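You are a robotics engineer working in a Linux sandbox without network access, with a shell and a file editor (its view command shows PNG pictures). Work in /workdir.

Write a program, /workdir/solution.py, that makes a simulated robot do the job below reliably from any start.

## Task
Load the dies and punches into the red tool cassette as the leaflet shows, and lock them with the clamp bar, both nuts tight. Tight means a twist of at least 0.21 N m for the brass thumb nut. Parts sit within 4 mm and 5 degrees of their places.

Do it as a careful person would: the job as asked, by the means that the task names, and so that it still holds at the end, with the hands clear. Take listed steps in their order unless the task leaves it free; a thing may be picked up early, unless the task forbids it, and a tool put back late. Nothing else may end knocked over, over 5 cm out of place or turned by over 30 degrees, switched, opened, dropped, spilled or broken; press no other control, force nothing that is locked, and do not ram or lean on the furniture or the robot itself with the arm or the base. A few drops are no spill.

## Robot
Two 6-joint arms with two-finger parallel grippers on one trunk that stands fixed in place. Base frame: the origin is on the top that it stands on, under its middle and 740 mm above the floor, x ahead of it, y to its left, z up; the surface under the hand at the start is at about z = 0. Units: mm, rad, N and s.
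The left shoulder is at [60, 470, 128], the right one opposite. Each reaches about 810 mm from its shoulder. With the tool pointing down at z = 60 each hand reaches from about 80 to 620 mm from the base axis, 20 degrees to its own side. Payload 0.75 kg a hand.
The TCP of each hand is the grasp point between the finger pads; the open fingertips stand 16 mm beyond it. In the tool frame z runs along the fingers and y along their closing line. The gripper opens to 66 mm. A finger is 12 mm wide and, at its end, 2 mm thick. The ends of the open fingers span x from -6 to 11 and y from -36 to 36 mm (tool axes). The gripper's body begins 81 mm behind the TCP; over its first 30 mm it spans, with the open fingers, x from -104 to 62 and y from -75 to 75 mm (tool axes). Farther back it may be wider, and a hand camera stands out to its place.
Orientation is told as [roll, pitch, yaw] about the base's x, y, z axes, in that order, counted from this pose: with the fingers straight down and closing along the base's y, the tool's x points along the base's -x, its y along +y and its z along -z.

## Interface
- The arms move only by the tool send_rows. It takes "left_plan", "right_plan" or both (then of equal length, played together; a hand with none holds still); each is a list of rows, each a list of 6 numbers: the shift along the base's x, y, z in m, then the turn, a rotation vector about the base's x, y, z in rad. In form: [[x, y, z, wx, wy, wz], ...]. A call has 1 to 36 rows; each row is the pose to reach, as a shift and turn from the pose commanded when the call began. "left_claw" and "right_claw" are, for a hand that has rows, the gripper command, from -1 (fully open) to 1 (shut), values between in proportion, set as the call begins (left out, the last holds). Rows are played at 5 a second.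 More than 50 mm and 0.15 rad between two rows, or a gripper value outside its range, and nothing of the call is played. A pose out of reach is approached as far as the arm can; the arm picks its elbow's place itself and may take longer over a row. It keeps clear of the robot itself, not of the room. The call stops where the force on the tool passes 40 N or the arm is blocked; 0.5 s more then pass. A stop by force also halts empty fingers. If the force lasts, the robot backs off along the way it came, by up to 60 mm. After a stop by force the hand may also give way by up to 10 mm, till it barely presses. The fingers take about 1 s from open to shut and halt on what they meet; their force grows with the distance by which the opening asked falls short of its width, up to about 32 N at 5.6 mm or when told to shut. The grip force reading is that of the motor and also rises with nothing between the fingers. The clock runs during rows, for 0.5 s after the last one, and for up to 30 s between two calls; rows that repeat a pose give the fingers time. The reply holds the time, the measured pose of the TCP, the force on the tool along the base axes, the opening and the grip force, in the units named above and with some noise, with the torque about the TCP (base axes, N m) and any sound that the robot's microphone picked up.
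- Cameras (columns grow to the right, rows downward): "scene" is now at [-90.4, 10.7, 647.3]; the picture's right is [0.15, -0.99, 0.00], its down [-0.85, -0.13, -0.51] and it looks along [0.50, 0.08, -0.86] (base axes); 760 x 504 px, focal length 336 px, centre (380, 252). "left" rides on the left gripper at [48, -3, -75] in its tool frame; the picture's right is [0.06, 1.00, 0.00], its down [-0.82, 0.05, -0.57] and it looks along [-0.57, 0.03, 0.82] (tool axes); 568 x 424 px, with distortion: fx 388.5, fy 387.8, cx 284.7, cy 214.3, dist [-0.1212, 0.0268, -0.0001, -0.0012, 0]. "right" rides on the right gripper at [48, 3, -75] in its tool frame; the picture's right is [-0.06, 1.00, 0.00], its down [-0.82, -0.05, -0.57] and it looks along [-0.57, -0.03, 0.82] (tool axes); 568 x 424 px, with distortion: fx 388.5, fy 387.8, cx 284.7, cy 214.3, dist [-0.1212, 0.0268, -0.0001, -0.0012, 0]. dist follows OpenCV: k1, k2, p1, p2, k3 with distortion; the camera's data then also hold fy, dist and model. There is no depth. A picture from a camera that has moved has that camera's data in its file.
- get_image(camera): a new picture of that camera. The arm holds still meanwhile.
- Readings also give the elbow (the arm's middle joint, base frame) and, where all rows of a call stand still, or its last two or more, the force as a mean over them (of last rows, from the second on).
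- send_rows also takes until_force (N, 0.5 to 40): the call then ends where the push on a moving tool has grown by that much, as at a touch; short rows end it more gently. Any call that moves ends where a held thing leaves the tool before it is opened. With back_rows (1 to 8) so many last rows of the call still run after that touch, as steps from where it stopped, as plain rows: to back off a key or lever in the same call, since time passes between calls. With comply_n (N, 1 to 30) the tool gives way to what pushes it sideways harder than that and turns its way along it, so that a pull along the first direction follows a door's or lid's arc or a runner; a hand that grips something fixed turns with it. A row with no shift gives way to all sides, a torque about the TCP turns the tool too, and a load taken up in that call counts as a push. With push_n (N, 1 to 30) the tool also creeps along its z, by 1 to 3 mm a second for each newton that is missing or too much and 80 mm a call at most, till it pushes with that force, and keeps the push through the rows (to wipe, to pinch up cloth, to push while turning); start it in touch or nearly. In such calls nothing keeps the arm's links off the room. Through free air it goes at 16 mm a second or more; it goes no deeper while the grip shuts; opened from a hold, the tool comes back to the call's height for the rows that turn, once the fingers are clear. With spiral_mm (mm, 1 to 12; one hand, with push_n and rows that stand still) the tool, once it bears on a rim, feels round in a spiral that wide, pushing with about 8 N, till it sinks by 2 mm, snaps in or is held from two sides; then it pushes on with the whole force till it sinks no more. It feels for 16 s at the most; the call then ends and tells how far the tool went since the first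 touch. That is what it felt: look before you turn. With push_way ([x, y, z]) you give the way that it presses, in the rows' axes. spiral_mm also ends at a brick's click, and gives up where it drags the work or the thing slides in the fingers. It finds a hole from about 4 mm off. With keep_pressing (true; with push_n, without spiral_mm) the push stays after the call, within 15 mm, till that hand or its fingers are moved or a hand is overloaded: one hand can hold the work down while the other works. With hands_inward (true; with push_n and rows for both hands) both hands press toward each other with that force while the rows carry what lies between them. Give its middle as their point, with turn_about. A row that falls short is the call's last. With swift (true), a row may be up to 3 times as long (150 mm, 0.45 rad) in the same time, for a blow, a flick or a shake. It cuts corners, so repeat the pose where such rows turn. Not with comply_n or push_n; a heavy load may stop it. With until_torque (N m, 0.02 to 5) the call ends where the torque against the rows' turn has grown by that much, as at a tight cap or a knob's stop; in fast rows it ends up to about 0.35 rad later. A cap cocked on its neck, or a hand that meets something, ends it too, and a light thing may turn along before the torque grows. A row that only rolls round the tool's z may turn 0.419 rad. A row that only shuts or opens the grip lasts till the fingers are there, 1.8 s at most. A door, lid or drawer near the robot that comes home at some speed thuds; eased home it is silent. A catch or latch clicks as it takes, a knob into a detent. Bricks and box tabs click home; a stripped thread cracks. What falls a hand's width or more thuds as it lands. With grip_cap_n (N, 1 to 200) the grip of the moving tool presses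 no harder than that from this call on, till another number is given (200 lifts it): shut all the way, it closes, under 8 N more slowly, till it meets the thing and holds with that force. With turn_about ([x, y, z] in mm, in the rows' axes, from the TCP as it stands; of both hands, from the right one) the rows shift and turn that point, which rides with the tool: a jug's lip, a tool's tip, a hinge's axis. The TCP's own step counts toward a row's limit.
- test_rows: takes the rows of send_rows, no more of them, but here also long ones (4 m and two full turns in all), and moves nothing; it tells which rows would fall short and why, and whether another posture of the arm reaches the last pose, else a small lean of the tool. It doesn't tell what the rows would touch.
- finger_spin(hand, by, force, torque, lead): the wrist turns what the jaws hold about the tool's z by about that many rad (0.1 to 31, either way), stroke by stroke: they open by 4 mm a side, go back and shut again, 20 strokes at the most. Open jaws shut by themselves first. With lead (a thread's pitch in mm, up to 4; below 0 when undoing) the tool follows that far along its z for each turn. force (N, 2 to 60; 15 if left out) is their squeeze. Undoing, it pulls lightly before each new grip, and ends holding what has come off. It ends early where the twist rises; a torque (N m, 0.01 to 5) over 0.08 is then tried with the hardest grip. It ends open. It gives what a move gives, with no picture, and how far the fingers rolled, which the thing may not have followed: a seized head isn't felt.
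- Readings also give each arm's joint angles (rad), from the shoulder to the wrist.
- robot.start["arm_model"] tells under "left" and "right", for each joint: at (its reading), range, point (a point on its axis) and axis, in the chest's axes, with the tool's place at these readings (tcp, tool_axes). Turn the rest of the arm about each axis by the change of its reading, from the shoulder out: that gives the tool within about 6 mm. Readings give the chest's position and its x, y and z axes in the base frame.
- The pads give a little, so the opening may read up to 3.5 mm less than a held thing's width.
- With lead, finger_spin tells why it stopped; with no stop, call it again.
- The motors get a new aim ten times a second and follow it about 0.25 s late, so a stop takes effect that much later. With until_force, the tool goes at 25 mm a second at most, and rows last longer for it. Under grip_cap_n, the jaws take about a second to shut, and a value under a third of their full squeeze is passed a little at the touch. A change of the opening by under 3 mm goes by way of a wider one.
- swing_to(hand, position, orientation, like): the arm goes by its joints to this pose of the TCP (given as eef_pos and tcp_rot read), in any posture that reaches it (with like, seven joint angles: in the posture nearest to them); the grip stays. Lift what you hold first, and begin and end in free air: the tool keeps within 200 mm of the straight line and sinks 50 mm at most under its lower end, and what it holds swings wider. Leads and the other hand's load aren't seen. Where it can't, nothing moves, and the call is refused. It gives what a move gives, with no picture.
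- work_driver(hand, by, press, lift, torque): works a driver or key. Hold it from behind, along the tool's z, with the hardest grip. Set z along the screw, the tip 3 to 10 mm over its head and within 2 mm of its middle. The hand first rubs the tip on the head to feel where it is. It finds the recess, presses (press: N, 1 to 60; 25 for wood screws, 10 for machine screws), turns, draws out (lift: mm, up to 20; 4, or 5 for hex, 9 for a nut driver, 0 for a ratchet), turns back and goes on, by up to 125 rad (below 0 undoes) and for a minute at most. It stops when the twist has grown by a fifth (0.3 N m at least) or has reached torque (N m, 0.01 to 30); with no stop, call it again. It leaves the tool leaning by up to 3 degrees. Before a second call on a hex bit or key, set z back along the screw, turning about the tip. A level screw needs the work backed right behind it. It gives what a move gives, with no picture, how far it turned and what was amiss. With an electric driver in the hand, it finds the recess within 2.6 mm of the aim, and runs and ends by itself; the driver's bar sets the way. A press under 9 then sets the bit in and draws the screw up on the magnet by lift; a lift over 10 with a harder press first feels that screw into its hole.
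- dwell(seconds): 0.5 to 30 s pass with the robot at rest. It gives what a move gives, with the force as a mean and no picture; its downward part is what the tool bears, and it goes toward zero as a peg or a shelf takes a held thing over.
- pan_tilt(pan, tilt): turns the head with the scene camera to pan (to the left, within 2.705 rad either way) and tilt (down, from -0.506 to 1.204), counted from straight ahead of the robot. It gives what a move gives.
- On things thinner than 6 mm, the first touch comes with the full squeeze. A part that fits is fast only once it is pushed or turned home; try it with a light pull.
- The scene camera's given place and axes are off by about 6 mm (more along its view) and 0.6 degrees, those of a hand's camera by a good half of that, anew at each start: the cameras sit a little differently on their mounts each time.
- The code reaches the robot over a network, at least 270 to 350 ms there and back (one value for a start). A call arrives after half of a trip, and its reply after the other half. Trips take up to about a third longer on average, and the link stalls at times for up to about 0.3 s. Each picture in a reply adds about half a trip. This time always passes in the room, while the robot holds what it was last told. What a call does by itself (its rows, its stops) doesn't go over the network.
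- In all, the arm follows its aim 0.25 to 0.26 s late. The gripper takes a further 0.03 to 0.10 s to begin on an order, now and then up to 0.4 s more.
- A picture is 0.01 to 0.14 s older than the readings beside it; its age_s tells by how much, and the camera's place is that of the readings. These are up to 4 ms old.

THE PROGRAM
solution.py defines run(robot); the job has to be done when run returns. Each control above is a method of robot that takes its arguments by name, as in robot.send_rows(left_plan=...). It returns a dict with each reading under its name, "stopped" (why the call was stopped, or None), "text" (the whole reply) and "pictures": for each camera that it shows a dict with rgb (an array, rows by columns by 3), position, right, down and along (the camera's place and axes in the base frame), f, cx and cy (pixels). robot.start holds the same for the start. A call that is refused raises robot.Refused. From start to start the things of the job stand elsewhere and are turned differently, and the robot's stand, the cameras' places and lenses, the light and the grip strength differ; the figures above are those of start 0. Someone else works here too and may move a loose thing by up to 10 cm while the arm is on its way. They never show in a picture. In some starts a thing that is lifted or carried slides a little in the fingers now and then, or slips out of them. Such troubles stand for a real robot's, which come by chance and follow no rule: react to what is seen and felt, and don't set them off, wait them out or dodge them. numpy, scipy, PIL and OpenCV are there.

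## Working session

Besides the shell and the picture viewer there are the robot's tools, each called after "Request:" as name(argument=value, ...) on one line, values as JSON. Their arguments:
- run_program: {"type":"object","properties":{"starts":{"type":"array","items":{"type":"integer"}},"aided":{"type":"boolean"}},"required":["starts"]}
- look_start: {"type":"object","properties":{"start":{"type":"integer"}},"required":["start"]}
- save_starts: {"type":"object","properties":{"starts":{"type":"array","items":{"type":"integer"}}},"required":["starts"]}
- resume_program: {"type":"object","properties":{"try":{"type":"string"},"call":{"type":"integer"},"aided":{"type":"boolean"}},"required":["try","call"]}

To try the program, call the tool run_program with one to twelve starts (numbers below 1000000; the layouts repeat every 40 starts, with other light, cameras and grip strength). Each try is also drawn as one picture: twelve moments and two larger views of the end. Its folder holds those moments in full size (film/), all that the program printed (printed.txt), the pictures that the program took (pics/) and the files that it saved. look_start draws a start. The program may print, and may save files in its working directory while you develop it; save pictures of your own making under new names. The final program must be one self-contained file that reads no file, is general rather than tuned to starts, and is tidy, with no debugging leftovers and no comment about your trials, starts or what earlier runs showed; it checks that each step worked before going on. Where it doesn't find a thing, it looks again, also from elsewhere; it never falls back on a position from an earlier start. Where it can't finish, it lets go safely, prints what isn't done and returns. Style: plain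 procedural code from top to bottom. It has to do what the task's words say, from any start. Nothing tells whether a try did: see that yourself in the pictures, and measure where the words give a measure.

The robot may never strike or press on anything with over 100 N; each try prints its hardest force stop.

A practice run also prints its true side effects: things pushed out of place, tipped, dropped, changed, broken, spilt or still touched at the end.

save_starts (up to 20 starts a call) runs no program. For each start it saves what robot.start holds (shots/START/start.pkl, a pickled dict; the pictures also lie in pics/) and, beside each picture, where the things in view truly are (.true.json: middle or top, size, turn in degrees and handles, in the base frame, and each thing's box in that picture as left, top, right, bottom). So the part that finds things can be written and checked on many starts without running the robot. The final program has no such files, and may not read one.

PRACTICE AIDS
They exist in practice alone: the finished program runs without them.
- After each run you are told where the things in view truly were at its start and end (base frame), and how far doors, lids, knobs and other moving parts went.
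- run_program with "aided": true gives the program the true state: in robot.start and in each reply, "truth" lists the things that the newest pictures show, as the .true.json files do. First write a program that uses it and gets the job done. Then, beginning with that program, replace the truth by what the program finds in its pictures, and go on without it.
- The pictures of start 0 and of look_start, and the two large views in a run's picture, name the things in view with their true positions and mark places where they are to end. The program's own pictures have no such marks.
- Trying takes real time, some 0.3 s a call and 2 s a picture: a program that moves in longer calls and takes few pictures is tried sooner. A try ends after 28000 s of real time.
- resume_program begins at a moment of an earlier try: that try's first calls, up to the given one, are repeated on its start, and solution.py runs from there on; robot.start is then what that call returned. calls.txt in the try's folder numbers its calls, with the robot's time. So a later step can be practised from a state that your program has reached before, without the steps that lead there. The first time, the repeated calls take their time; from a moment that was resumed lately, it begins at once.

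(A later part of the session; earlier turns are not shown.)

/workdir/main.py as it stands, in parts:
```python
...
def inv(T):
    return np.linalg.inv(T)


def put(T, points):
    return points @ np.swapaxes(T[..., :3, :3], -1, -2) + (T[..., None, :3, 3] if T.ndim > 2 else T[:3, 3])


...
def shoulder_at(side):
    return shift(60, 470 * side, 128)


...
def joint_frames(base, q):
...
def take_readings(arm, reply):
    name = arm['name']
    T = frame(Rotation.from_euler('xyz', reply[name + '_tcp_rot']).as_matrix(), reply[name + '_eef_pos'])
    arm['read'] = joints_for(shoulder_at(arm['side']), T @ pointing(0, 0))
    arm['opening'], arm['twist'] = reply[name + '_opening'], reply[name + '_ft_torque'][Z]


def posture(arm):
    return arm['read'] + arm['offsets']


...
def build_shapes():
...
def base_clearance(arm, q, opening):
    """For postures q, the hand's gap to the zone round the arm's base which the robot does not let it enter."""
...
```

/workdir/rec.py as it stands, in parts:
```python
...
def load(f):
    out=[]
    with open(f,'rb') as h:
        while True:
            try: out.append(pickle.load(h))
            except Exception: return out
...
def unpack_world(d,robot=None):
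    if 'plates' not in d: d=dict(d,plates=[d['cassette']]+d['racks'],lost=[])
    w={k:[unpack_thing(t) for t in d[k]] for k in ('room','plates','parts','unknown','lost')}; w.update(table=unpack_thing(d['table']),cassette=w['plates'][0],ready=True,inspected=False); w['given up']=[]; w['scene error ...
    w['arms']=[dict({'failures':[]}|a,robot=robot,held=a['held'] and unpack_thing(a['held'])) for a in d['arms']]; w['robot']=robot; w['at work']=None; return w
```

```bash
cd /workdir && cat devrun.py && cat st.py && cat tplan.py && ls runs | tail -15 && cat self0.py
```

```text
"""dev wrapper: logs, snapshots, resume"""
import sys,os,time,pickle,traceback,resource
import numpy as np
import main,rec
from main import *
from dv import desc
def snapshot(w):
    if 'table' not in w: return None
    d=rec.pack_world(w); d.update({k:w[k] for k in ('places','given up','inspected')}); d['at']=w['at work'] and w['at work']['name']; return d
def restore(d,robot):
    w=rec.unpack_world(d,robot); w.update({k:d[k] for k in ('places','given up','inspected')}); w['random']=np.random.default_rng(0)
    w['at work']=next((a for a in w['arms'] if a['name']==d['at']),None); return w
def hook(R,out,snaps=None,views=None):
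    def log(*a): print('%4d %5.0f'%(R.n,R.clock),*a,file=out,flush=True)
    def wrap(name,fn):
        keep=getattr(main,name); setattr(main,name,lambda *a,**k:fn(keep,*a,**k))
    def snap(tag,w):
        if snaps: pickle.dump((R.n,tag,snapshot(w)),snaps); snaps.flush()
    def truth(): return [(t['name'][:12],t['centre'],t['yaw'],t.get('tilt')) for t in (R.truth or [])]
    def inspect_(f,w):
        snap('inspect',w); f(w); log('inspect'); [log('   ',desc(dict(p,T=inv(w['cassette']['T'])@p['T'])),'at',(inv(w['cassette']['T'])@p['T'])[:3,3]) for p in w['parts'] if on_cassette(w,p)]
    def ready_(f,w):
        f(w); log('READY cassette',w['cassette']['T'][:2,3],'yaw %.2f'%np.degrees(np.arctan2(*w['cassette']['T'][[1,0],0])),'plates',len(w['plates']),'room',[t['kind'] for t in w['room']][3:])
    def tighten_(f,*a):
        r=f(*a); log('  tighten %.2f'%r); return r
    def look_over_(f,w,needed=None):
        snap('look_over',w); n=[p['kind'] for p in w['parts']]; f(w,needed); log('look_over: had',len(n),'now',len(w['parts']),'unknown',[centre_of(t)[:2] for t in w['unknown']]); snap('looked',w)
    def still(f,w,p,s):
        r=f(w,p,s)
        if not r: log('  gone?',desc(p))
        return r
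    def recognise_(f,w,spot,vs):
        if views: pickle.dump((R.n,'recognise',snapshot(w),[rec.pack_view(v) for v in vs],spot),views); views.flush()
        t=time.process_time(); r=f(w,spot,vs); log('  spot',spot[:2],len(vs),r and desc(r),'cpu %.0f'%(time.process_time()-t)); return r
    def hand_view_(f,w,arm):
        v=f(w,arm); who=sys._getframe(2).f_code.co_name
        if views and who in ('pick','look_in_hand','set_down','screw_down','look_at'): pickle.dump((R.n,who,snapshot(w),[rec.pack_view(v)],arm['name']),views); views.flush()
        return v
    def plan_(f,w,part,goal,var):
        t=time.process_time(); m=f(w,part,goal,var)
        log('PLAN',desc(part)[:62],m and '%s cost %.1f theta %.0f width %.1f open %.1f last %s -> %s'%(m['arm']['name'],m['cost'],np.degrees(np.arccos(-m['grasp'][2,2])),m['width'],m['opening'],m['last'],desc(new_thing(part['kind'],m['goal']))[13:]),'cpu %.0f'%(time.process_time()-t)); return m
    def fit_(f,thing,*a,**k):
        r=f(thing,*a,**k); who=sys._getframe(2).f_code.co_name
        if who in ('pick','set_down','screw_down'): log('  fit',who,desc(r),'moved',change(thing['T'],r['T'])*[1,1,1,57.3,57.3,57.3])
        return r
    def askew_(f,thing,*a):
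        r=f(thing,*a)
        if r is not thing: log('  askew',desc(r))
        return r
    def inhand_(f,w,arm):
        g=arm['held']['grip']; t=time.process_time(); r=f(w,arm); P=shift(z=9); log('  in hand',r,'open',arm['opening'],'slid',change(P,arm['held']['grip']@inv(g)@P)*[1,1,1,57.3,57.3,57.3],'cpu %.0f'%(time.process_time()-t)); return r
    def feel_(f,arm,aims,way):
        ms=[]; keep=main.glide
        def g(a,aim,*r,**k): keep(a,aim,*r,**k); ms.append('%.1f,%.1f,%.1f'%tuple(miss(a,aim)))
        main.glide=g
        try: r=f(arm,aims,way)
        finally: main.glide=keep
        log('  feel',r,' '.join(ms[-7:])); return r
    def lower_(f,arm,entry,goal,h):
        r=f(arm,entry,goal,h); log('  lower from %.0f'%h,r,'miss',miss(arm,goal@inv(arm['held']['grip'])),'rot',change(goal,tool(arm)@arm['held']['grip'])[3:]*57.3); return r
    def leave_(f,arm,stud):
        log('  nut: z %.1f spin %.2f lag %.0f twist %.2f open %.1f'%(tool(arm)[2,3],posture(arm)[5],1000*(arm['sent']-arm['read'])[5],arm['twist'],arm['opening']),[t for t in truth() if 'brass' in t[0] and t[1][2]>30]); f(arm,stud)
    def recover_(f,w): snap('recover',w); log('RECOVER',w['at work']['name'],w['at work']['held'] and w['at work']['held']['kind'],tool(w['at work'])[:3,3]); f(w)
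    def send_(f,arm,c,**k):
        try: return f(arm,c,**k)
        except Setback as e: log('  STOP',e,sys._getframe(2).f_code.co_name,sys._getframe(3).f_code.co_name,tool(arm)[:3,3]); raise
    for n,fn in dict(look_over=look_over_,still_there=still,recognise=recognise_,hand_view=hand_view_,plan_move=plan_,fit=fit_,or_askew=askew_,look_in_hand=inhand_,feel_along=feel_,lower=lower_,leave_nut=leave_,recover=recover_,inspect=inspect_,get_ready=ready_,tighten=tighten_,send=send_).items(): wrap(n,fn)
    said=[]
    def print_(*a):
        log('PRINT',*a); said.append(a)
        if len(said)<=6 or a[0]!='Setback:': print(R.n,*[str(x)[:70] for x in a])
        e=sys.exc_info()[1]
        if e is not None and not isinstance(e,Setback):
            log(traceback.format_exc())
            if not isinstance(e,R.Refused): raise KeyboardInterrupt('bug')
    main.print=print_
    return log
def run(robot,resume=None,limit=1600):
    R=rec.Rec(robot,limit); log=hook(R,open('trace.txt','w'),open('snaps.pk','wb'),open('views.pk','wb')); t0=time.time()
    try:
        if not resume: main.run(R)
        else:
            folder,call=resume; build_shapes(); R.n=call
            n,tag,d=[s for s in rec.load('/workdir/runs/%s/snaps.pk'%folder) if s[0]==call][0]; w=restore(d,R)
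            if tag=='recover': main.recover(w)
            main.carry_out(w); main.leave(w); main.report(w)
    except BaseException: log(traceback.format_exc()); print(traceback.format_exc(limit=-2))
    print('calls %d clock %.0f cpu %.0f real %.0f MB %.0f'%(R.n,R.clock,time.process_time(),time.time()-t0,resource.getrusage(0).ru_maxrss/1e3))
"""dev: short status of runs: python st.py 031"""
import sys,glob,re
for f in sorted(glob.glob('runs/%s_*/trace.txt'%sys.argv[1])):
    L=open(f).read().split('\n'); print(f.split('/')[1],'|'.join(re.sub(r' +\d+ +PRINT (Setback: )?',' ',l).strip()[:70] for l in L if 'PRINT' in l)[:600])
from dv import *
import rec,sys
build_shapes(); W=pickle.load(open('worlds.pk','rb'))
def world(s):
    w=rec.unpack_world(W[s]); w.update({'places':leaflet(),'random':np.random.default_rng(0),'lost at':[]})
    w['room'][0]['berth']=5
    for a in w['arms']: a['read']=home_of(a); a['sent']=a['read']
    for p in w['parts']:
        for _ in range(20):
            g=lambda T:part_clearance(p['shape'],T,things_about(w,p),False)
            if g(p['T'][None])[0]>0: break
            a=np.arange(8)*np.pi/4; c=shift(np.cos(a),np.sin(a))@p['T']; p['T']=c[g(c).argmax()]
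    return w
if __name__=='__main__':
  for s in map(int,sys.argv[1:]):
    w=world(s); out=[]; t0=time.time()
    class Done(Exception): pass
    def pick(w,part,move):
        G=move['grasp']; out.append('%s%s%s%d/%.0f:%.1f'%('' if move['last'] else '*',''.join(x[0] for x in part['kind'].split()),move['arm']['name'][0].upper(),np.degrees(np.arccos(-G[2,2])),move['width'],move['cost'])+('!' if move['opening']<move['width']+9 else '')); part['T']=move['goal']
    main.pick=pick; main.set_down=lambda *a:None
    for pl in w['places']:
        for k in range(5):
            if occupant(w,pl): break
            try: main.fill(w,pl)
            except Setback as e:
                out.append('FAIL(%s)'%pl['kind']); p=w['lost'].pop(0); w['parts'].append(p); out.append(desc(p)); p['T']=way_in(w,pl)[1]; break
        else: out.append('LOOP')
    print(s,'%.0fs'%(time.time()-t0),' '.join(out),flush=True)
029_start80
029_start83
030_start80
031_start100
031_start104
031_start106
031_start110
031_start113
031_start114
031_start116
031_start120
031_start84
031_start88
031_start90
031_start93
import pickle,numpy as np
from main import *
def run(robot):
    build_shapes(); w=new_world(robot); out=[]
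    for arm in w['arms']:
        glide(arm, shift(HOME[X], tool(arm)[Y, 3], HOME[Z]) @ pointing(0, 0), 40, learn=False); swing(arm, home_of(arm))
    r=np.random.default_rng(1)
    for it in range(900):
        arm=w['arms'][0]
        if it%450==0: grip(arm,66 if it==0 else 30); r=np.random.default_rng(int(robot.start['left_eef_pos'][0]*100))
        while True:
            a=r.uniform(-1.7,.5); z=r.uniform(8,70); R=pointing(r.uniform(-np.pi,np.pi),r.uniform(0,1.)**1.5)@turn(Z,r.uniform(-np.pi,np.pi))
            d=np.arange(250,80,-10.); T=shift(60+d*np.cos(a),470+d*np.sin(a),z)@R
            q=joints_for(arm['base'],T); ok=joint_margin(arm,q)>-.05
            if ok[:13].all() and np.abs(q[:,5]).max()<2.6 and np.abs(np.diff(q,axis=0)).max()<.3: break
        qs=np.r_[np.linspace(arm['sent'],q[0],20)[1:-1],q]
        start=joint_frames(np.eye(4),arm['sent'])[-1]
        rows=[(change(start,T)/[1000,1000,1000,1,1,1]).tolist() for T in joint_frames(np.eye(4),qs)[-1]]
        try: o=robot.test_rows(**{arm['name']+'_plan':rows}); out.append((arm['opening'],qs,o['text']))
        except robot.Refused as e: out.append((arm['opening'],qs,'REFUSED '+str(e)))
    pickle.dump(out,open('self.pk','wb'))
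```

```bash
cd /workdir && ls runs/031_start113 && cat rec.py | head -40 && python - <<'E'
import rec
L=rec.load('runs/031_start113/log.pk')
print(type(L[0]),len(L))
for e in L[174:180]: print(str(e)[:100], '...', str(e)[-900:]); print()
E
```

```text
calls.txt
film
film.png
log.pk
pics
printed.txt
snaps.pk
solution.py
trace.txt
views.pk
"""dev: recording wrapper"""
import pickle,time,copy,numpy as np,cv2
def slim(o):
    if isinstance(o,dict):
        o=dict(o)
        if o.get('pictures'): o['pictures']={k:{a:(b if a!='rgb' else cv2.imencode('.png',b)[1]) for a,b in p.items()} for k,p in o['pictures'].items()}
    return o
def fat(o):
    o=dict(o)
    if o.get('pictures'): o['pictures']={k:{a:(b if a!='rgb' else cv2.imdecode(b,1)) for a,b in p.items()} for k,p in o['pictures'].items()}
    return o
class Rec:
    def __init__(s,robot,limit=1e9):
        s.limit=limit; s.robot=robot; s.start=robot.start; s.Refused=robot.Refused; s.f=open('log.pk','wb'); s.n=0; s.truth=robot.start.get('truth'); s.clock=0
        s.dump(('start',{},slim(robot.start)))
    def dump(s,x): pickle.dump(x,s.f); s.f.flush()
    def __getattr__(s,name):
        def call(**k):
            s.n+=1
            if s.n>s.limit: raise KeyboardInterrupt('dev call limit')
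            try: o=getattr(s.robot,name)(**k)
            except s.Refused as e: s.dump((name,k,{'refused':str(e)})); raise
            s.dump((name,k,slim(o))); s.truth=o.get('truth',s.truth); s.clock=o.get('clock',s.clock)
            return o
        return call
def load(f):
    out=[]
    with open(f,'rb') as h:
        while True:
            try: out.append(pickle.load(h))
            except Exception: return out
class Replay:
    class Refused(Exception): pass
    class End(BaseException): pass
    def __init__(s,L): s.L=L; s.n=0; s.start=fat(L[0][2]); s.truth=s.start.get('truth'); s.clock=0
    def __getattr__(s,name):
        def call(**k):
            s.n+=1
            if s.n>=len(s.L): raise s.End('end of log')
            n,kk,o=s.L[s.n]
<class 'tuple'> 865
('get_image', {'camera': 'right'}, {'stopped': None, 'text': 'taken', 'taken': '', 'truth': [{'name' ...  'foot_top_z': [0.0, 94.0]}, {'name': 'brass thumb nut', 'centre': [208.0, 492.0, 9.0], 'size': [30.0, 30.0, 17.0], 'yaw': 113.0, 'tilt': 0, 'foot_top_z': [0.0, 17.0]}, {'name': 'brass thumb nut', 'centre': [112.0, 119.0, 9.0], 'size': [30.0, 30.0, 17.0], 'yaw': -129.0, 'tilt': 0, 'foot_top_z': [0.0, 17.0]}, {'name': 'ring binder', 'centre': [620.0, 610.0, 159.0], 'size': [78.0, 285.0, 318.0], 'yaw': -88.0, 'tilt': 0, 'foot_top_z': [0.0, 318.0]}], 'pictures': {'right': {'position': array([ 204.4, -353.1,  178.4]), 'right': array([ 0.9956, -0.0493, -0.0789]), 'down': array([-0.0176, -0.933 ,  0.3595]), 'along': array([-0.0914, -0.3565, -0.9298]), 'f': 388.5, 'cx': 284.7, 'cy': 214.3, 'fy': 387.8, 'dist': array([-1.212e-01,  2.680e-02, -1.000e-04, -1.200e-03,  0.000e+00]), 'model': 'radial', 'age_s': 0.042, 'rgb': array([137,  80,  78, ...,  66,  96, 130], shape=(235312,), dtype=uint8)}}})

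('send_rows', {'right_plan': [[-0.0007574362986762254, 0.000627329187117951, -0.006827244479353652,  ... : 45.0, 'tilt': 0, 'foot_top_z': [0.0, 81.0]}, {'name': 'blue-banded punch', 'centre': [63.0, -146.0, 40.0], 'size': [25.0, 36.0, 80.0], 'yaw': -143.0, 'tilt': 0, 'foot_top_z': [0.0, 81.0]}, {'name': 'ear punch', 'centre': [322.0, 137.0, 50.0], 'size': [52.0, 36.0, 80.0], 'yaw': 90.0, 'tilt': 0, 'foot_top_z': [10.0, 91.0]}, {'name': 'clamp bar', 'centre': [460.0, -89.0, 47.0], 'size': [270.0, 35.0, 94.0], 'yaw': 94.0, 'tilt': 0, 'foot_top_z': [0.0, 94.0]}, {'name': 'brass thumb nut', 'centre': [208.0, 492.0, 9.0], 'size': [30.0, 30.0, 17.0], 'yaw': 113.0, 'tilt': 0, 'foot_top_z': [0.0, 17.0]}, {'name': 'brass thumb nut', 'centre': [112.0, 119.0, 9.0], 'size': [30.0, 30.0, 17.0], 'yaw': -129.0, 'tilt': 0, 'foot_top_z': [0.0, 17.0]}, {'name': 'ring binder', 'centre': [620.0, 610.0, 159.0], 'size': [78.0, 285.0, 318.0], 'yaw': -88.0, 'tilt': 0, 'foot_top_z': [0.0, 318.0]}], 'pictures': {}})

('send_rows', {'right_plan': [[2.266705146729464e-05, 0.0010250522810401606, -0.004093017876787684,  ... : 45.0, 'tilt': 0, 'foot_top_z': [0.0, 81.0]}, {'name': 'blue-banded punch', 'centre': [63.0, -146.0, 40.0], 'size': [25.0, 36.0, 80.0], 'yaw': -143.0, 'tilt': 0, 'foot_top_z': [0.0, 81.0]}, {'name': 'ear punch', 'centre': [322.0, 137.0, 50.0], 'size': [52.0, 36.0, 80.0], 'yaw': 90.0, 'tilt': 0, 'foot_top_z': [10.0, 91.0]}, {'name': 'clamp bar', 'centre': [460.0, -89.0, 47.0], 'size': [270.0, 35.0, 94.0], 'yaw': 94.0, 'tilt': 0, 'foot_top_z': [0.0, 94.0]}, {'name': 'brass thumb nut', 'centre': [208.0, 492.0, 9.0], 'size': [30.0, 30.0, 17.0], 'yaw': 113.0, 'tilt': 0, 'foot_top_z': [0.0, 17.0]}, {'name': 'brass thumb nut', 'centre': [112.0, 119.0, 9.0], 'size': [30.0, 30.0, 17.0], 'yaw':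 -129.0, 'tilt': 0, 'foot_top_z': [0.0, 17.0]}, {'name': 'ring binder', 'centre': [620.0, 610.0, 159.0], 'size': [78.0, 285.0, 318.0], 'yaw': -88.0, 'tilt': 0, 'foot_top_z': [0.0, 318.0]}], 'pictures': {}})

('send_rows', {'right_plan': [[-0.00016637163444841008, 0.0014512878113892213, -0.003999576265671976 ... : 45.0, 'tilt': 0, 'foot_top_z': [0.0, 81.0]}, {'name': 'blue-banded punch', 'centre': [63.0, -146.0, 40.0], 'size': [25.0, 36.0, 80.0], 'yaw': -143.0, 'tilt': 0, 'foot_top_z': [0.0, 81.0]}, {'name': 'ear punch', 'centre': [322.0, 137.0, 50.0], 'size': [52.0, 36.0, 80.0], 'yaw': 90.0, 'tilt': 0, 'foot_top_z': [10.0, 91.0]}, {'name': 'clamp bar', 'centre': [460.0, -89.0, 47.0], 'size': [270.0, 35.0, 94.0], 'yaw': 94.0, 'tilt': 0, 'foot_top_z': [0.0, 94.0]}, {'name': 'brass thumb nut', 'centre': [208.0, 492.0, 9.0], 'size': [30.0, 30.0, 17.0], 'yaw': 113.0, 'tilt': 0, 'foot_top_z': [0.0, 17.0]}, {'name': 'brass thumb nut', 'centre': [112.0, 119.0, 9.0], 'size': [30.0, 30.0, 17.0], 'yaw': -129.0, 'tilt': 0, 'foot_top_z': [0.0, 17.0]}, {'name': 'ring binder', 'centre': [620.0, 610.0, 159.0], 'size': [78.0, 285.0, 318.0], 'yaw': -88.0, 'tilt': 0, 'foot_top_z': [0.0, 318.0]}], 'pictures': {}})

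('send_rows', {'right_plan': [[-0.00012782178902145347, 0.001096971890846575, -0.004278108954070234, ... : 45.0, 'tilt': 0, 'foot_top_z': [0.0, 81.0]}, {'name': 'blue-banded punch', 'centre': [63.0, -146.0, 40.0], 'size': [25.0, 36.0, 80.0], 'yaw': -143.0, 'tilt': 0, 'foot_top_z': [0.0, 81.0]}, {'name': 'ear punch', 'centre': [322.0, 137.0, 50.0], 'size': [52.0, 36.0, 80.0], 'yaw': 90.0, 'tilt': 0, 'foot_top_z': [10.0, 91.0]}, {'name': 'clamp bar', 'centre': [460.0, -89.0, 47.0], 'size': [270.0, 35.0, 94.0], 'yaw': 94.0, 'tilt': 0, 'foot_top_z': [0.0, 94.0]}, {'name': 'brass thumb nut', 'centre': [208.0, 492.0, 9.0], 'size': [30.0, 30.0, 17.0], 'yaw': 113.0, 'tilt': 0, 'foot_top_z': [0.0, 17.0]}, {'name': 'brass thumb nut', 'centre': [112.0, 119.0, 9.0], 'size': [30.0, 30.0, 17.0], 'yaw': -129.0, 'tilt': 0, 'foot_top_z': [0.0, 17.0]}, {'name': 'ring binder', 'centre': [620.0, 610.0, 159.0], 'size': [78.0, 285.0, 318.0], 'yaw': -88.0, 'tilt': 0, 'foot_top_z': [0.0, 318.0]}], 'pictures': {}})

('swing_to', {'hand': 'right', 'position': [198.85944948545156, -368.13730889313507, 50.044581549271 ... : 45.0, 'tilt': 0, 'foot_top_z': [0.0, 81.0]}, {'name': 'blue-banded punch', 'centre': [63.0, -146.0, 40.0], 'size': [25.0, 36.0, 80.0], 'yaw': -143.0, 'tilt': 0, 'foot_top_z': [0.0, 81.0]}, {'name': 'ear punch', 'centre': [322.0, 137.0, 50.0], 'size': [52.0, 36.0, 80.0], 'yaw': 90.0, 'tilt': 0, 'foot_top_z': [10.0, 91.0]}, {'name': 'clamp bar', 'centre': [460.0, -89.0, 47.0], 'size': [270.0, 35.0, 94.0], 'yaw': 94.0, 'tilt': 0, 'foot_top_z': [0.0, 94.0]}, {'name': 'brass thumb nut', 'centre': [208.0, 492.0, 9.0], 'size': [30.0, 30.0, 17.0], 'yaw': 113.0, 'tilt': 0, 'foot_top_z': [0.0, 17.0]}, {'name': 'brass thumb nut', 'centre': [112.0, 119.0, 9.0], 'size': [30.0, 30.0, 17.0], 'yaw':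 -129.0, 'tilt': 0, 'foot_top_z': [0.0, 17.0]}, {'name': 'ring binder', 'centre': [620.0, 610.0, 159.0], 'size': [78.0, 285.0, 318.0], 'yaw': -88.0, 'tilt': 0, 'foot_top_z': [0.0, 318.0]}], 'pictures': {}})
```

```bash
cd /workdir && grep -v "  fit \|feel True\|in hand True" runs/031_start88/trace.txt | cut -c1-190 | sed -n 14,90p
```

```text
 108   388   spot [ 672. -357.] 3 None cpu 3
 122   428   askew nut          c=[252.8 367.3  33.2] tilt  74.7 yaw   95.3 score -19 seen 211 sh [0.3 0.  0. ]
 122   428   spot [258. 384.] 3 None cpu 7
 137   501   askew red die      c=[ 253.1 -225.8   25.3] tilt  89.8 yaw -175.3 score 70 seen 322 sh [0.22 0.92 0.  ]
 137   501   spot [ 261. -225.] 3 None cpu 7
 144   528 look_over: had 0 now 10 unknown [array([330., 300.]), array([471., 618.]), array([ 672., -357.])]
 145   536 PLAN ear punch    c=[441.1 -83.3  40.1] tilt   0.1 yaw  135.9 score left cost 6.7 theta 45 width 26.0 open 36.0 last False -> c=[140.  200.   40.2] tilt   0.0 yaw    0.0 cpu 2
 155   559   STOP stopped in row 3 (left hand): the force on the tool passed its limit at 40 N (the readings are from after the stop); the commanded pose is now the measured one follow trave
 155   559 PRINT Setback: stopped in row 3 (left hand): the force on the tool passed its limit at 40 N (the readings are from after the stop); the commanded pose is now the measured one
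 155   559 RECOVER left ear punch [438.24 -73.54  45.17]
 158   562   STOP stopped in row 4 (left hand): the force on the tool passed its limit at 40 N (the readings are from after the stop); the commanded pose is now the measured one follow glide
 158   562 PRINT Setback: stopped in row 4 (left hand): the force on the tool passed its limit at 40 N (the readings are from after the stop); the commanded pose is now the measured one
 158   562 RECOVER left ear punch [436.5  -67.95  45.72]
 161   566   STOP stopped in row 4 (left hand): the force on the tool passed its limit at 40 N (the readings are from after the stop); the commanded pose is now the measured one follow glide
 161   566 PRINT Setback: stopped in row 4 (left hand): the force on the tool passed its limit at 40 N (the readings are from after the stop); the commanded pose is now the measured one
 161   566 RECOVER left ear punch [433.95 -62.26  46.15]
 164   569   STOP stopped in row 4 (left hand): the force on the tool passed its limit at 40 N (the readings are from after the stop); the commanded pose is now the measured one follow glide
 164   569 PRINT Setback: stopped in row 4 (left hand): the force on the tool passed its limit at 40 N (the readings are from after the stop); the commanded pose is now the measured one
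 164   569 RECOVER left ear punch [431.22 -56.36  46.88]
 167   574   STOP stopped in row 10 (left hand): the force on the tool passed its limit at 40 N (the readings are from after the stop); the commanded pose is now the measured one follow glid
 167   574 PRINT Setback: stopped in row 10 (left hand): the force on the tool passed its limit at 40 N (the readings are from after the stop); the commanded pose is now the measured one
 167   574 RECOVER left ear punch [430.38 -54.43  70.44]
 170   578   STOP stopped in row 4 (left hand): the force on the tool passed its limit at 40 N (the readings are from after the stop); the commanded pose is now the measured one follow glide
 170   578 PRINT Setback: stopped in row 4 (left hand): the force on the tool passed its limit at 40 N (the readings are from after the stop); the commanded pose is now the measured one
 170   578 RECOVER left ear punch [427.74 -49.03  65.83]
 173   581   STOP stopped in row 4 (left hand): the force on the tool passed its limit at 40 N (the readings are from after the stop); the commanded pose is now the measured one follow glide
 173   581 PRINT Setback: stopped in row 4 (left hand): the force on the tool passed its limit at 40 N (the readings are from after the stop); the commanded pose is now the measured one
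 173   581 RECOVER left ear punch [425.19 -43.02  63.83]
 176   585   STOP stopped in row 4 (left hand): the force on the tool passed its limit at 40 N (the readings are from after the stop); the commanded pose is now the measured one follow glide
 176   585 PRINT Setback: stopped in row 4 (left hand): the force on the tool passed its limit at 40 N (the readings are from after the stop); the commanded pose is now the measured one
 176   585 RECOVER left ear punch [421.96 -36.12  59.89]
 185   605   lower from 25 True miss [0.78 0.45 0.14] rot [ 0.03 -0.29  0.08]
 191   617 look_over: had 10 now 10 unknown [array([330., 300.]), array([471., 642.]), array([ 672., -357.])]
 191   617 inspect
 192   617 look_over: had 10 now 10 unknown [array([330., 300.]), array([471., 642.]), array([ 672., -357.])]
 192   617 PLAN ear punch    c=[140.2 200.3  40.3] tilt   0.0 yaw -149.9 score left cost 2.7 theta 15 width 26.0 open 36.0 last True -> c=[325.4 187.4  50. ] tilt   0.0 yaw   90.1 cpu 0
 209   657   lower from 25 True miss [ 0.18 -0.43  0.71] rot [-0.42 -0.16 -0.21]
 215   669 look_over: had 10 now 10 unknown [array([330., 300.]), array([471., 642.]), array([ 672., -357.])]
 215   669 PLAN ear punch    c=[  99.9 -228.2   40.1] tilt   0.1 yaw  -38.6 sc right cost 3.1 theta 30 width 26.0 open 36.0 last True -> c=[325.5  73.6  50. ] tilt   0.0 yaw  -89.9 cpu 1
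 233   707   lower from 25 True miss [-0.18 -0.16  1.15] rot [ 0.51  0.2  -0.05]
 239   719 look_over: had 10 now 10 unknown [array([330., 300.]), array([471., 642.]), array([ 672., -357.])]
 239   719 PLAN orange punch c=[89.9 86.1 39.9] tilt   0.1 yaw   20.2 score 30 left cost 2.5 theta 0 width 26.0 open 36.0 last True -> c=[325.5 144.   50. ] tilt   0.0 yaw   90.1 cpu 1
 264   765   lower from 95 True miss [-0.26  0.06  0.02] rot [-0.11 -0.24 -0.19]
 270   777 look_over: had 10 now 10 unknown [array([330., 300.]), array([471., 642.]), array([ 672., -357.])]
 270   777 PLAN blue punch   c=[ 110.1 -159.2   40.2] tilt   0.0 yaw   48.3 sc right cost 3.9 theta 38 width 26.0 open 36.0 last True -> c=[325.5 113.4  50. ] tilt   0.0 yaw   90.1 cpu 1
 293   823   lower from 95 True miss [-0.27  0.74  0.61] rot [ 0.18  0.03 -0.25]
 299   836 look_over: had 10 now 10 unknown [array([330., 300.]), array([471., 642.]), array([ 672., -357.])]
 299   836 PLAN green die    c=[ 49.1 314.3  29.3] tilt   0.1 yaw   78.3 score left cost 2.7 theta 15 width 26.0 open 36.0 last True -> c=[261.6 181.5  39.1] tilt   0.0 yaw   90.1 cpu 1
 302   844 PRINT Setback: the green die is not where it was
 302   844 RECOVER left None [ 45.18 294.74  96.4 ]
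 311   863   spot [330. 300.] 3 nut          c=[337.8 306.4   8.5] tilt   0.1 yaw    2.5 score 95 seen 158 sh [0.74 0.   0.72] cpu 2
 315   876   spot [471. 630.] 3 None cpu 4
 320   899   spot [-45. 342.] 3 green die    c=[-43.9 345.3  16.7] tilt  98.0 yaw   77.8 score 424 seen 604 sh [0.72 0.99 0.99] cpu 2
 320   899 look_over: had 9 now 11 unknown [array([471., 630.]), array([ 672., -357.])]
 325   917 inspect
 325   917     ear punch    c=[31.8 56.7 50. ] tilt   0.4 yaw   89.5 score 270 seen 355 sh [0.77 1.   0.  ] at [31.56 50.58  9.83]
 325   917     ear punch    c=[ 31.9 -56.7  50.1] tilt   0.6 yaw  -89.9 score 250 seen 388 sh [0.69 1.   0.  ] at [ 32.37 -50.73   9.83]
 325   917     orange punch c=[31.6 13.5 50.2] tilt   0.4 yaw   89.9 score 193 seen 323 sh [0.64 1.   0.86] at [31.89 13.64  9.94]
 325   917     blue punch   c=[ 32.  -16.9  49.9] tilt   0.3 yaw   89.2 score 127 seen 234 sh [0.62 1.   0.81] at [ 32.24 -16.93   9.63]
 327   923 look_over: had 11 now 11 unknown [array([471., 636.]), array([ 672., -357.])]
 327   923 PLAN green die    c=[-43.9 345.3  16.7] tilt  98.0 yaw   77.8 score None cpu 4
 327   923 PLAN green die    c=[-43.9 345.3  16.7] tilt  98.0 yaw   77.8 score None cpu 4
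 327   923 PLAN green die    c=[-43.9 345.3  16.7] tilt  98.0 yaw   77.8 score None cpu 4
 327   923 PLAN green die    c=[-43.9 345.3  16.7] tilt  98.0 yaw   77.8 score None cpu 4
 327   923 PRINT Setback: there is no way to bring the green die to its place
 327   923 RECOVER left None [249.17 435.42 281.09]
 334   954   spot [471. 630.] 3 None cpu 4
 339   976   spot [-45. 342.] 3 green die    c=[-43.9 345.3  16.8] tilt  98.0 yaw   77.8 score 427 seen 604 sh [0.73 0.99 0.98] cpu 2
 339   976 look_over: had 10 now 11 unknown [array([471., 630.]), array([ 672., -357.])]
 344   993 inspect
 344   993     ear punch    c=[32.1 56.2 49.8] tilt   0.6 yaw   89.5 score 269 seen 352 sh [0.77 1.   0.  ] at [31.73 50.06  9.64]
 344   993     ear punch    c=[ 32.1 -57.5  49.9] tilt   0.4 yaw  -90.1 score 255 seen 388 sh [0.7 1.  0. ] at [ 32.38 -51.57   9.63]
 344   993     orange punch c=[31.9 13.  50. ] tilt   0.4 yaw   89.8 score 187 seen 318 sh [0.63 1.   0.85] at [32.05 13.24  9.72]
 344   993     blue punch   c=[ 32.3 -17.6  49.6] tilt   0.2 yaw   89.4 score 129 seen 240 sh [0.62 1.   0.76] at [ 32.51 -17.58   9.37]
 346   999 look_over: had 11 now 11 unknown [array([471., 627.]), array([ 672., -357.])]
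 346   999 PLAN green die    c=[-43.9 345.3  16.8] tilt  98.0 yaw   77.8 score None cpu 5
 346   999 PLAN green die    c=[-43.9 345.3  16.8] tilt  98.0 yaw   77.8 score None cpu 5
```

```bash
cd /workdir && python - <<'E'
import rec,numpy as np
L=rec.load('runs/031_start113/log.pk')
t=L[178][2]['text']; print(t[:700])
L=rec.load('runs/031_start104/log.pk')
print(L[0][2]['text'][:900])
E
cat lifts.py; sed -n 1,201p src/s2.py | grep -n "def \|mass" 
```

```text
clock: 547.1
left_eef_pos: [245.2, 436.9, 277.4]
left_tcp_rot: [0.039, -0.004, 0.016]
left_wrist_force: [3.9, -1.3, 2.2]
left_ft_torque: [0.06, -0.08, 0.0]
left_opening: 33.6
left_grip_force: 0.0
left_joint angles: [0.216, -0.545, 0.0, 1.909, -0.038, 1.784, 0.223]
left_elbow: [-41.1, 492.1, 416.3]
right_eef_pos: [196.2, -369.2, 47.5]
right_tcp_rot: [-0.066, 0.246, -1.585]
right_wrist_force: [2.8, -1.2, 8.1]
right_ft_torque: [-0.15, 0.36, 0.22]
right_opening: 36.0
right_grip_force: 0.1
right_joint angles: [0.339, -0.464, 0.0, 2.688, 0.321, 0.922, 1.719]
right_elbow: [-16.2, -498.2, 422.9]
right hand out of reach, approached as far as the arm can: row 3 (row 3: the arm would meet the robot's b
clock: 0.0
left_eef_pos: [277.5, 221.2, 330.0]
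left_tcp_rot: [0.007, 0.005, 0.0]
left_wrist_force: [-1.4, -0.9, 0.8]
left_ft_torque: [0.01, -0.01, 0.0]
left_opening: 65.9
left_grip_force: 0.0
left_joint angles: [0.853, -0.033, 0.0, 1.265, 0.0, 1.92, 0.852]
left_elbow: [93.0, 432.4, 430.0]
right_eef_pos: [288.3, -27.3, 230.1]
right_tcp_rot: [-0.013, 0.007, 0.001]
right_wrist_force: [0.3, -0.2, 0.9]
right_ft_torque: [0.02, 0.01, 0.0]
right_opening: 65.9
right_grip_force: 0.1
right_joint angles: [1.094, 0.572, 0.0, 0.723, 0.002, 1.862, 1.093]
right_elbow: [158.1, -280.3, 350.0]
chest position: [-0.1, -0.0, 128.0]
chest axes: [[1.0, -0.0002, 0.0], [0.0002, 1.0, 0.0], [0.0, 0.0, 1.0]]
head pan, tilt: [0.161, 1.004]
from dv import *
import rec,glob,re,sys
build_shapes(); out=[]
for d in sorted(sum((glob.glob('runs/%s_*'%r) for r in sys.argv[1:]),[])):
    L=rec.load(d+'/log.pk'); plans=[(int(l[:4]),l[16:28].strip()) for l in open(d+'/trace.txt') if ' PLAN ' in l]
    for i,(n,k,o) in enumerate(L[:-1]):
        for h,s in (('left',1),('right',-1)):
            if n=='send_rows' and k.get(h+'_claw')==1.0 and h+'_plan' in L[i+1][1] and L[i+1][1][h+'_plan'][-1][2]>.02:
                kind=[p for c,p in plans if c<i][-1]; arm=dict(name=h,side=s); take_readings(arm,o); F=joint_frames(shoulder_at(s),arm['read']); m=SHAPES[kind]['mass']
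                r=lambda P:(P-F[1][:3,3])@F[0][:3,0]/1000
                own=.8*r(put(F[1],np.array([42.,0,210])))+.9*r(put(F[2],np.array([0.,0,150])))+.9*r(put(F[5],np.array([-10.,0,-125]))); load=m*r(put(F[5],np.array([0,0,20.])))
                o2=L[i+1][2]; out.append((own+load,own,load,d[5:],i,kind,L[i+1][1][h+'_plan'][-1][2]*1e3-(o2[h+'_eef_pos'][2]-o[h+'_eef_pos'][2]),o2[h+'_wrist_force'][2],arm['read'][2]))
for r in sorted(out,reverse=True)[:16]: print('%.2f %.2f %.2f %s %d %-12s lag %.0f Fz %.0f elbow %.2f'%r)
print(len(out)); print([('%.2f'%r[0],int(r[6])) for r in sorted(out,key=lambda r:-r[6])[:6]])
10:def box(x0, x1, y0, y1, z0, z1):
14:def rim(x, y, z, radius, corners=24):
19:def cylinder(x, y, z0, z1, radius):
23:def loop(points):
27:def prism_edges(corners):
32:def round_edges(x, y, z0, z1, radius):
38:def hull_shape(solids):
48:def skin_points(solids, spacing):
60:def make_shape(solids, edges, colour=None, band=None, spacing=2.5):
83:def distance_to(shape, points):
88:def hidden_by(shape, points, eye, skin=0.25):
100:def tool_shape(family, length, colour, ear=0.0):
104:    def both_sides(profile):
107:    def prism(profile):
128:    shape.update(family=family, length=2 * half, ear=ear, mass=length * (0.011 if family == 'die' else 0.0125),
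135:def build_shapes():
147:    SHAPES['clamp bar'] = dict(make_shape(solids, edges, 'yellow', spacing=4), family='bar', mass=0.35,
153:    SHAPES['nut'] = dict(make_shape(solids, edges, 'yellow'), family='nut', mass=0.06,
194:def new_thing(kind, T):
198:def centre_of(thing):
```

```bash
cd /workdir && python - <<'E'
import rec,numpy as np
L=rec.load('runs/031_start113/log.pk')
t=L[178][2]['text']; i=t.index('right hand out'); print(t[i:i+400])
from main import *
build_shapes()
S=[s for s in rec.load('runs/031_start113/snaps.pk') if s[1]=='recover'][0]
w=rec.unpack_world(S[2]); arm=w['arms'][1]
q=posture(arm); print(q,arm['offsets'],base_clearance(arm,q[None],36))
F=joint_frames(shoulder_at(-1),arm['read']); T=F[-1]
for p in [(-120,0,-96),(-120,0,-140),(-95,15,-115),(5,88,-105),(5,-88,-105),(62,0,-72)]:
    P=put(T,np.array(p,float)); print(p,P-[60,-470,0])
E
sed -n 155,192p src/s2.py
```

```text
right hand out of reach, approached as far as the arm can: row 3 (row 3: the arm would meet the robot's body; short by 6.0 mm and 0.0 rad)
right joints allow a turn about the tool's z of: [1.222, 0.0]
chest position: [-0.3, -0.0, 127.9]
chest axes: [[1.0, 0.0, 0.0], [0.0, 1.0, 0.0], [0.0, 0.0, 1.0]]
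head pan, tilt: [0.0, 1.051]
[ 0.18054188 -0.52123289  1.88010105 -0.00299694  1.77704395  0.18477757] [ 0.00328448 -0.00358476 -0.00160978  0.00452575 -0.05984146 -0.05012893] [179.58606998]
(-120, 0, -96) [307.47951014  25.70569649 369.21188906]
(-120, 0, -140) [309.99265158  26.48032446 413.13322866]
(-95, 15, -115) [284.53050005  42.50770893 389.26270736]
(5, 88, -105) [188.58651935 121.17637506 383.34717386]
(5, -88, -105) [178.24166162 -54.48058694 387.03710882]
(62, 0, -72) [124.72099549  36.17951351 355.44146856]

    top = CASSETTE_TOP
    solids = [box(-40, 40, -SLOT_END, SLOT_END, 0, SEAT), box(6.9 - SLOT_X, SLOT_X - 6.9, -SLOT_END, SLOT_END, 0, top)]
    edges = prism_edges(box(-61.7, 61.7, -141.75, 141.75, 0, top)) + loop(box(-59.15, -54, -119.8, 119.8, top, top)[:4])
    for side in (-1, 1):
        y = STUD_Y * side
        solids += [box(SLOT_X + 6.9, 61.7, -SLOT_END, SLOT_END, 0, top) * [side, 1, 1],
                   box(-61.7, 61.7, SLOT_END, 141.75, 0, top) * [1, side, 1],
                   cylinder(0, y, top, BAR_SEAT, 11.9), cylinder(0, y, top, STUD_TOP, 4)]
        edges += loop(box(SLOT_X * side - 6.9, SLOT_X * side + 6.9, -SLOT_END, SLOT_END, top, top)[:4])
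        edges += round_edges(0, y, top, BAR_SEAT, 11.9) + round_edges(0, y, BAR_SEAT, STUD_TOP, 4)
    SHAPES['cassette'] = dict(make_shape(solids, edges, 'red', spacing=5), top=top)

    solids = [box(-71.85, 71.85, -87.85, 87.85, 0, RACK_TOP)]
    edges = prism_edges(solids[0])
    for x, y in ((-45, -45), (-45, 45), (45, -45), (45, 45)):
        edges += loop(box(x - 7.6, x + 7.6, y - 28, y + 28, RACK_TOP, RACK_TOP)[:4])
    SHAPES['rack'] = dict(make_shape(solids, edges, 'white', spacing=5), top=RACK_TOP)

    for side in (-1, 1):
        cover = np.array([(-4, -1, 17.5), (9, -1, 17.5), (-4, 3, 17.5), (9.5, 3, 17.5), (-33, 5, -58), (-33, 28, -58),
                          (19, 17, -15), (19, 2, -15), (31, 26, -38), (31, 4, -38), (31, 6, -58), (31, 28, -58)])
        SHAPES['finger cover', side] = hull_shape([cover * [1, side, 1]])
    tip = np.r_[box(-2.5, 7.8, 0, 2, 16.2, 16.2)[:4], box(-14, 14.2, 3, 15, -15, -15)[:4], box(-20, 17, 4.5, 20, -28, -28)[:4]]
    SHAPES['finger skin'] = np.r_[skin_points([tip], 4.5), skin_points([box(-28, 32, 5, 25, -72, -28)], 10)]
    SHAPES['hand'] = hull_shape([box(-22, 22, -75, 75, -100, -72), box(22, 62, -12, 12, -100, -70),
                                 box(-120, -22, -37, 37, -145, -94), box(-45, 45, -45, 45, -230, -81)])
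    SHAPES['hand skin'] = skin_points(SHAPES['hand']['solids'], 20)
    SHAPES['upper arm'] = hull_shape([box(-28, 28, -55, 55, -30, 60), box(-22, 22, -35, 35, 0, 325),
                                      box(0, 85, -55, 55, 270, 330)])
    SHAPES['forearm'] = hull_shape([box(-35, 35, -50, 50, -30, 330)])
    SHAPES['unknown'] = hull_shape([cylinder(0, 0, 0, 100, 45)])
    SHAPES['unseen'] = hull_shape([box(-300, 900, -800, 800, 0, 100)])
    SHAPES['pole'] = hull_shape([np.r_[rim(0, 0, 0, 56, 12), rim(0, 0, 55, 48, 12)], cylinder(0, 0, 0, 105, 38),
                                 np.r_[rim(0, 0, 80, 23, 12), rim(-130, 0, 600, 23, 12)]])
    SHAPES['arm base'] = hull_shape([cylinder(0, 0, 0, 7, 118), cylinder(0, 0, 0, 95, 74), cylinder(0, 0, 0, 155, 60),
                                     box(-195, 0, -55, 55, 0, 70)])
```

```bash
cd /workdir && python - <<'E'
import rec,numpy as np
from main import *
build_shapes()
L=rec.load('runs/031_start113/log.pk')
arm=dict(name='right',side=-1,offsets=np.zeros(6),base=shoulder_at(-1)); take_readings(arm,L[178][2])
q=arm['read']; print(q,base_clearance(arm,q[None],36))
F=joint_frames(shoulder_at(-1),arm['read']); T=F[-1]
np.set_printoptions(precision=1,suppress=True)
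for p in [(0,0,0),(-120,0,-96),(-120,0,-140),(-95,15,-115),(-95,-15,-115),(5,88,-105),(5,-88,-105),(62,0,-72)]:
    P=put(T,np.array(p,float)); print(p,P-[60,-470,0], put(inv(F[0]),P))
E
ls runs/029_start80 runs/030_start80; ls *.py
```

```text
[ 0.33651749 -0.46418315  2.68625263  0.32014936  0.92252616  1.71860965] [2.93888259]
(0, 0, 0) [136.2 100.8  47.5] [161.8  50.2 -80.5]
(-120, 0, -96) [140.5 -39.  111.2] [119.8 -83.2 -16.8]
(-120, 0, -140) [143.3 -49.7 153.8] [118.8 -94.3  25.8]
(-95, 15, -115) [157.  -19.4 134.7] [141.8 -70.1   6.7]
(-95, -15, -115) [127.1 -19.4 136.6] [113.6 -60.3   8.6]
(5, 88, -105) [230.7  80.2 144.7] [244.2  -0.5  16.7]
(5, -88, -105) [ 55.   79.9 156. ] [78.3 57.2 28. ]
(62, 0, -72) [141.6 143.4 132.3] [181.   88.6   4.3]
runs/029_start80:
calls.txt
film
film.png
pics
printed.txt
self.pk
solution.py

runs/030_start80:
calls.txt
film
film.png
pics
printed.txt
self.pk
solution.py
an1.py
an2.py
an3.py
an4.py
an5.py
an6.py
arm0.py
arm1.py
arm2.py
ba0.py
ba1.py
crop.py
ctl0.py
d1.py
d2.py
d3.py
d4.py
d5.py
d6.py
dev2.py
devlib.py
devrun.py
dv.py
ed.py
fr0.py
fr1.py
fr2.py
fr3.py
fr4.py
geo.py
grip0.py
grip1.py
kin0.py
lifts.py
main.py
mkworlds.py
mont.py
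rec.py
replay_follow.py
self0.py
self1.py
self2.py
self3.py
self4.py
self5.py
self6.py
show_truth.py
show_truth2.py
showlog.py
sol_dev.py
solution.py
st.py
surv0.py
t1.py
t2.py
t3.py
t4.py
t5.py
t6.py
t7.py
tplan.py
v1.py
v2.py
v3.py
v4.py
v5.py
vis0.py
```

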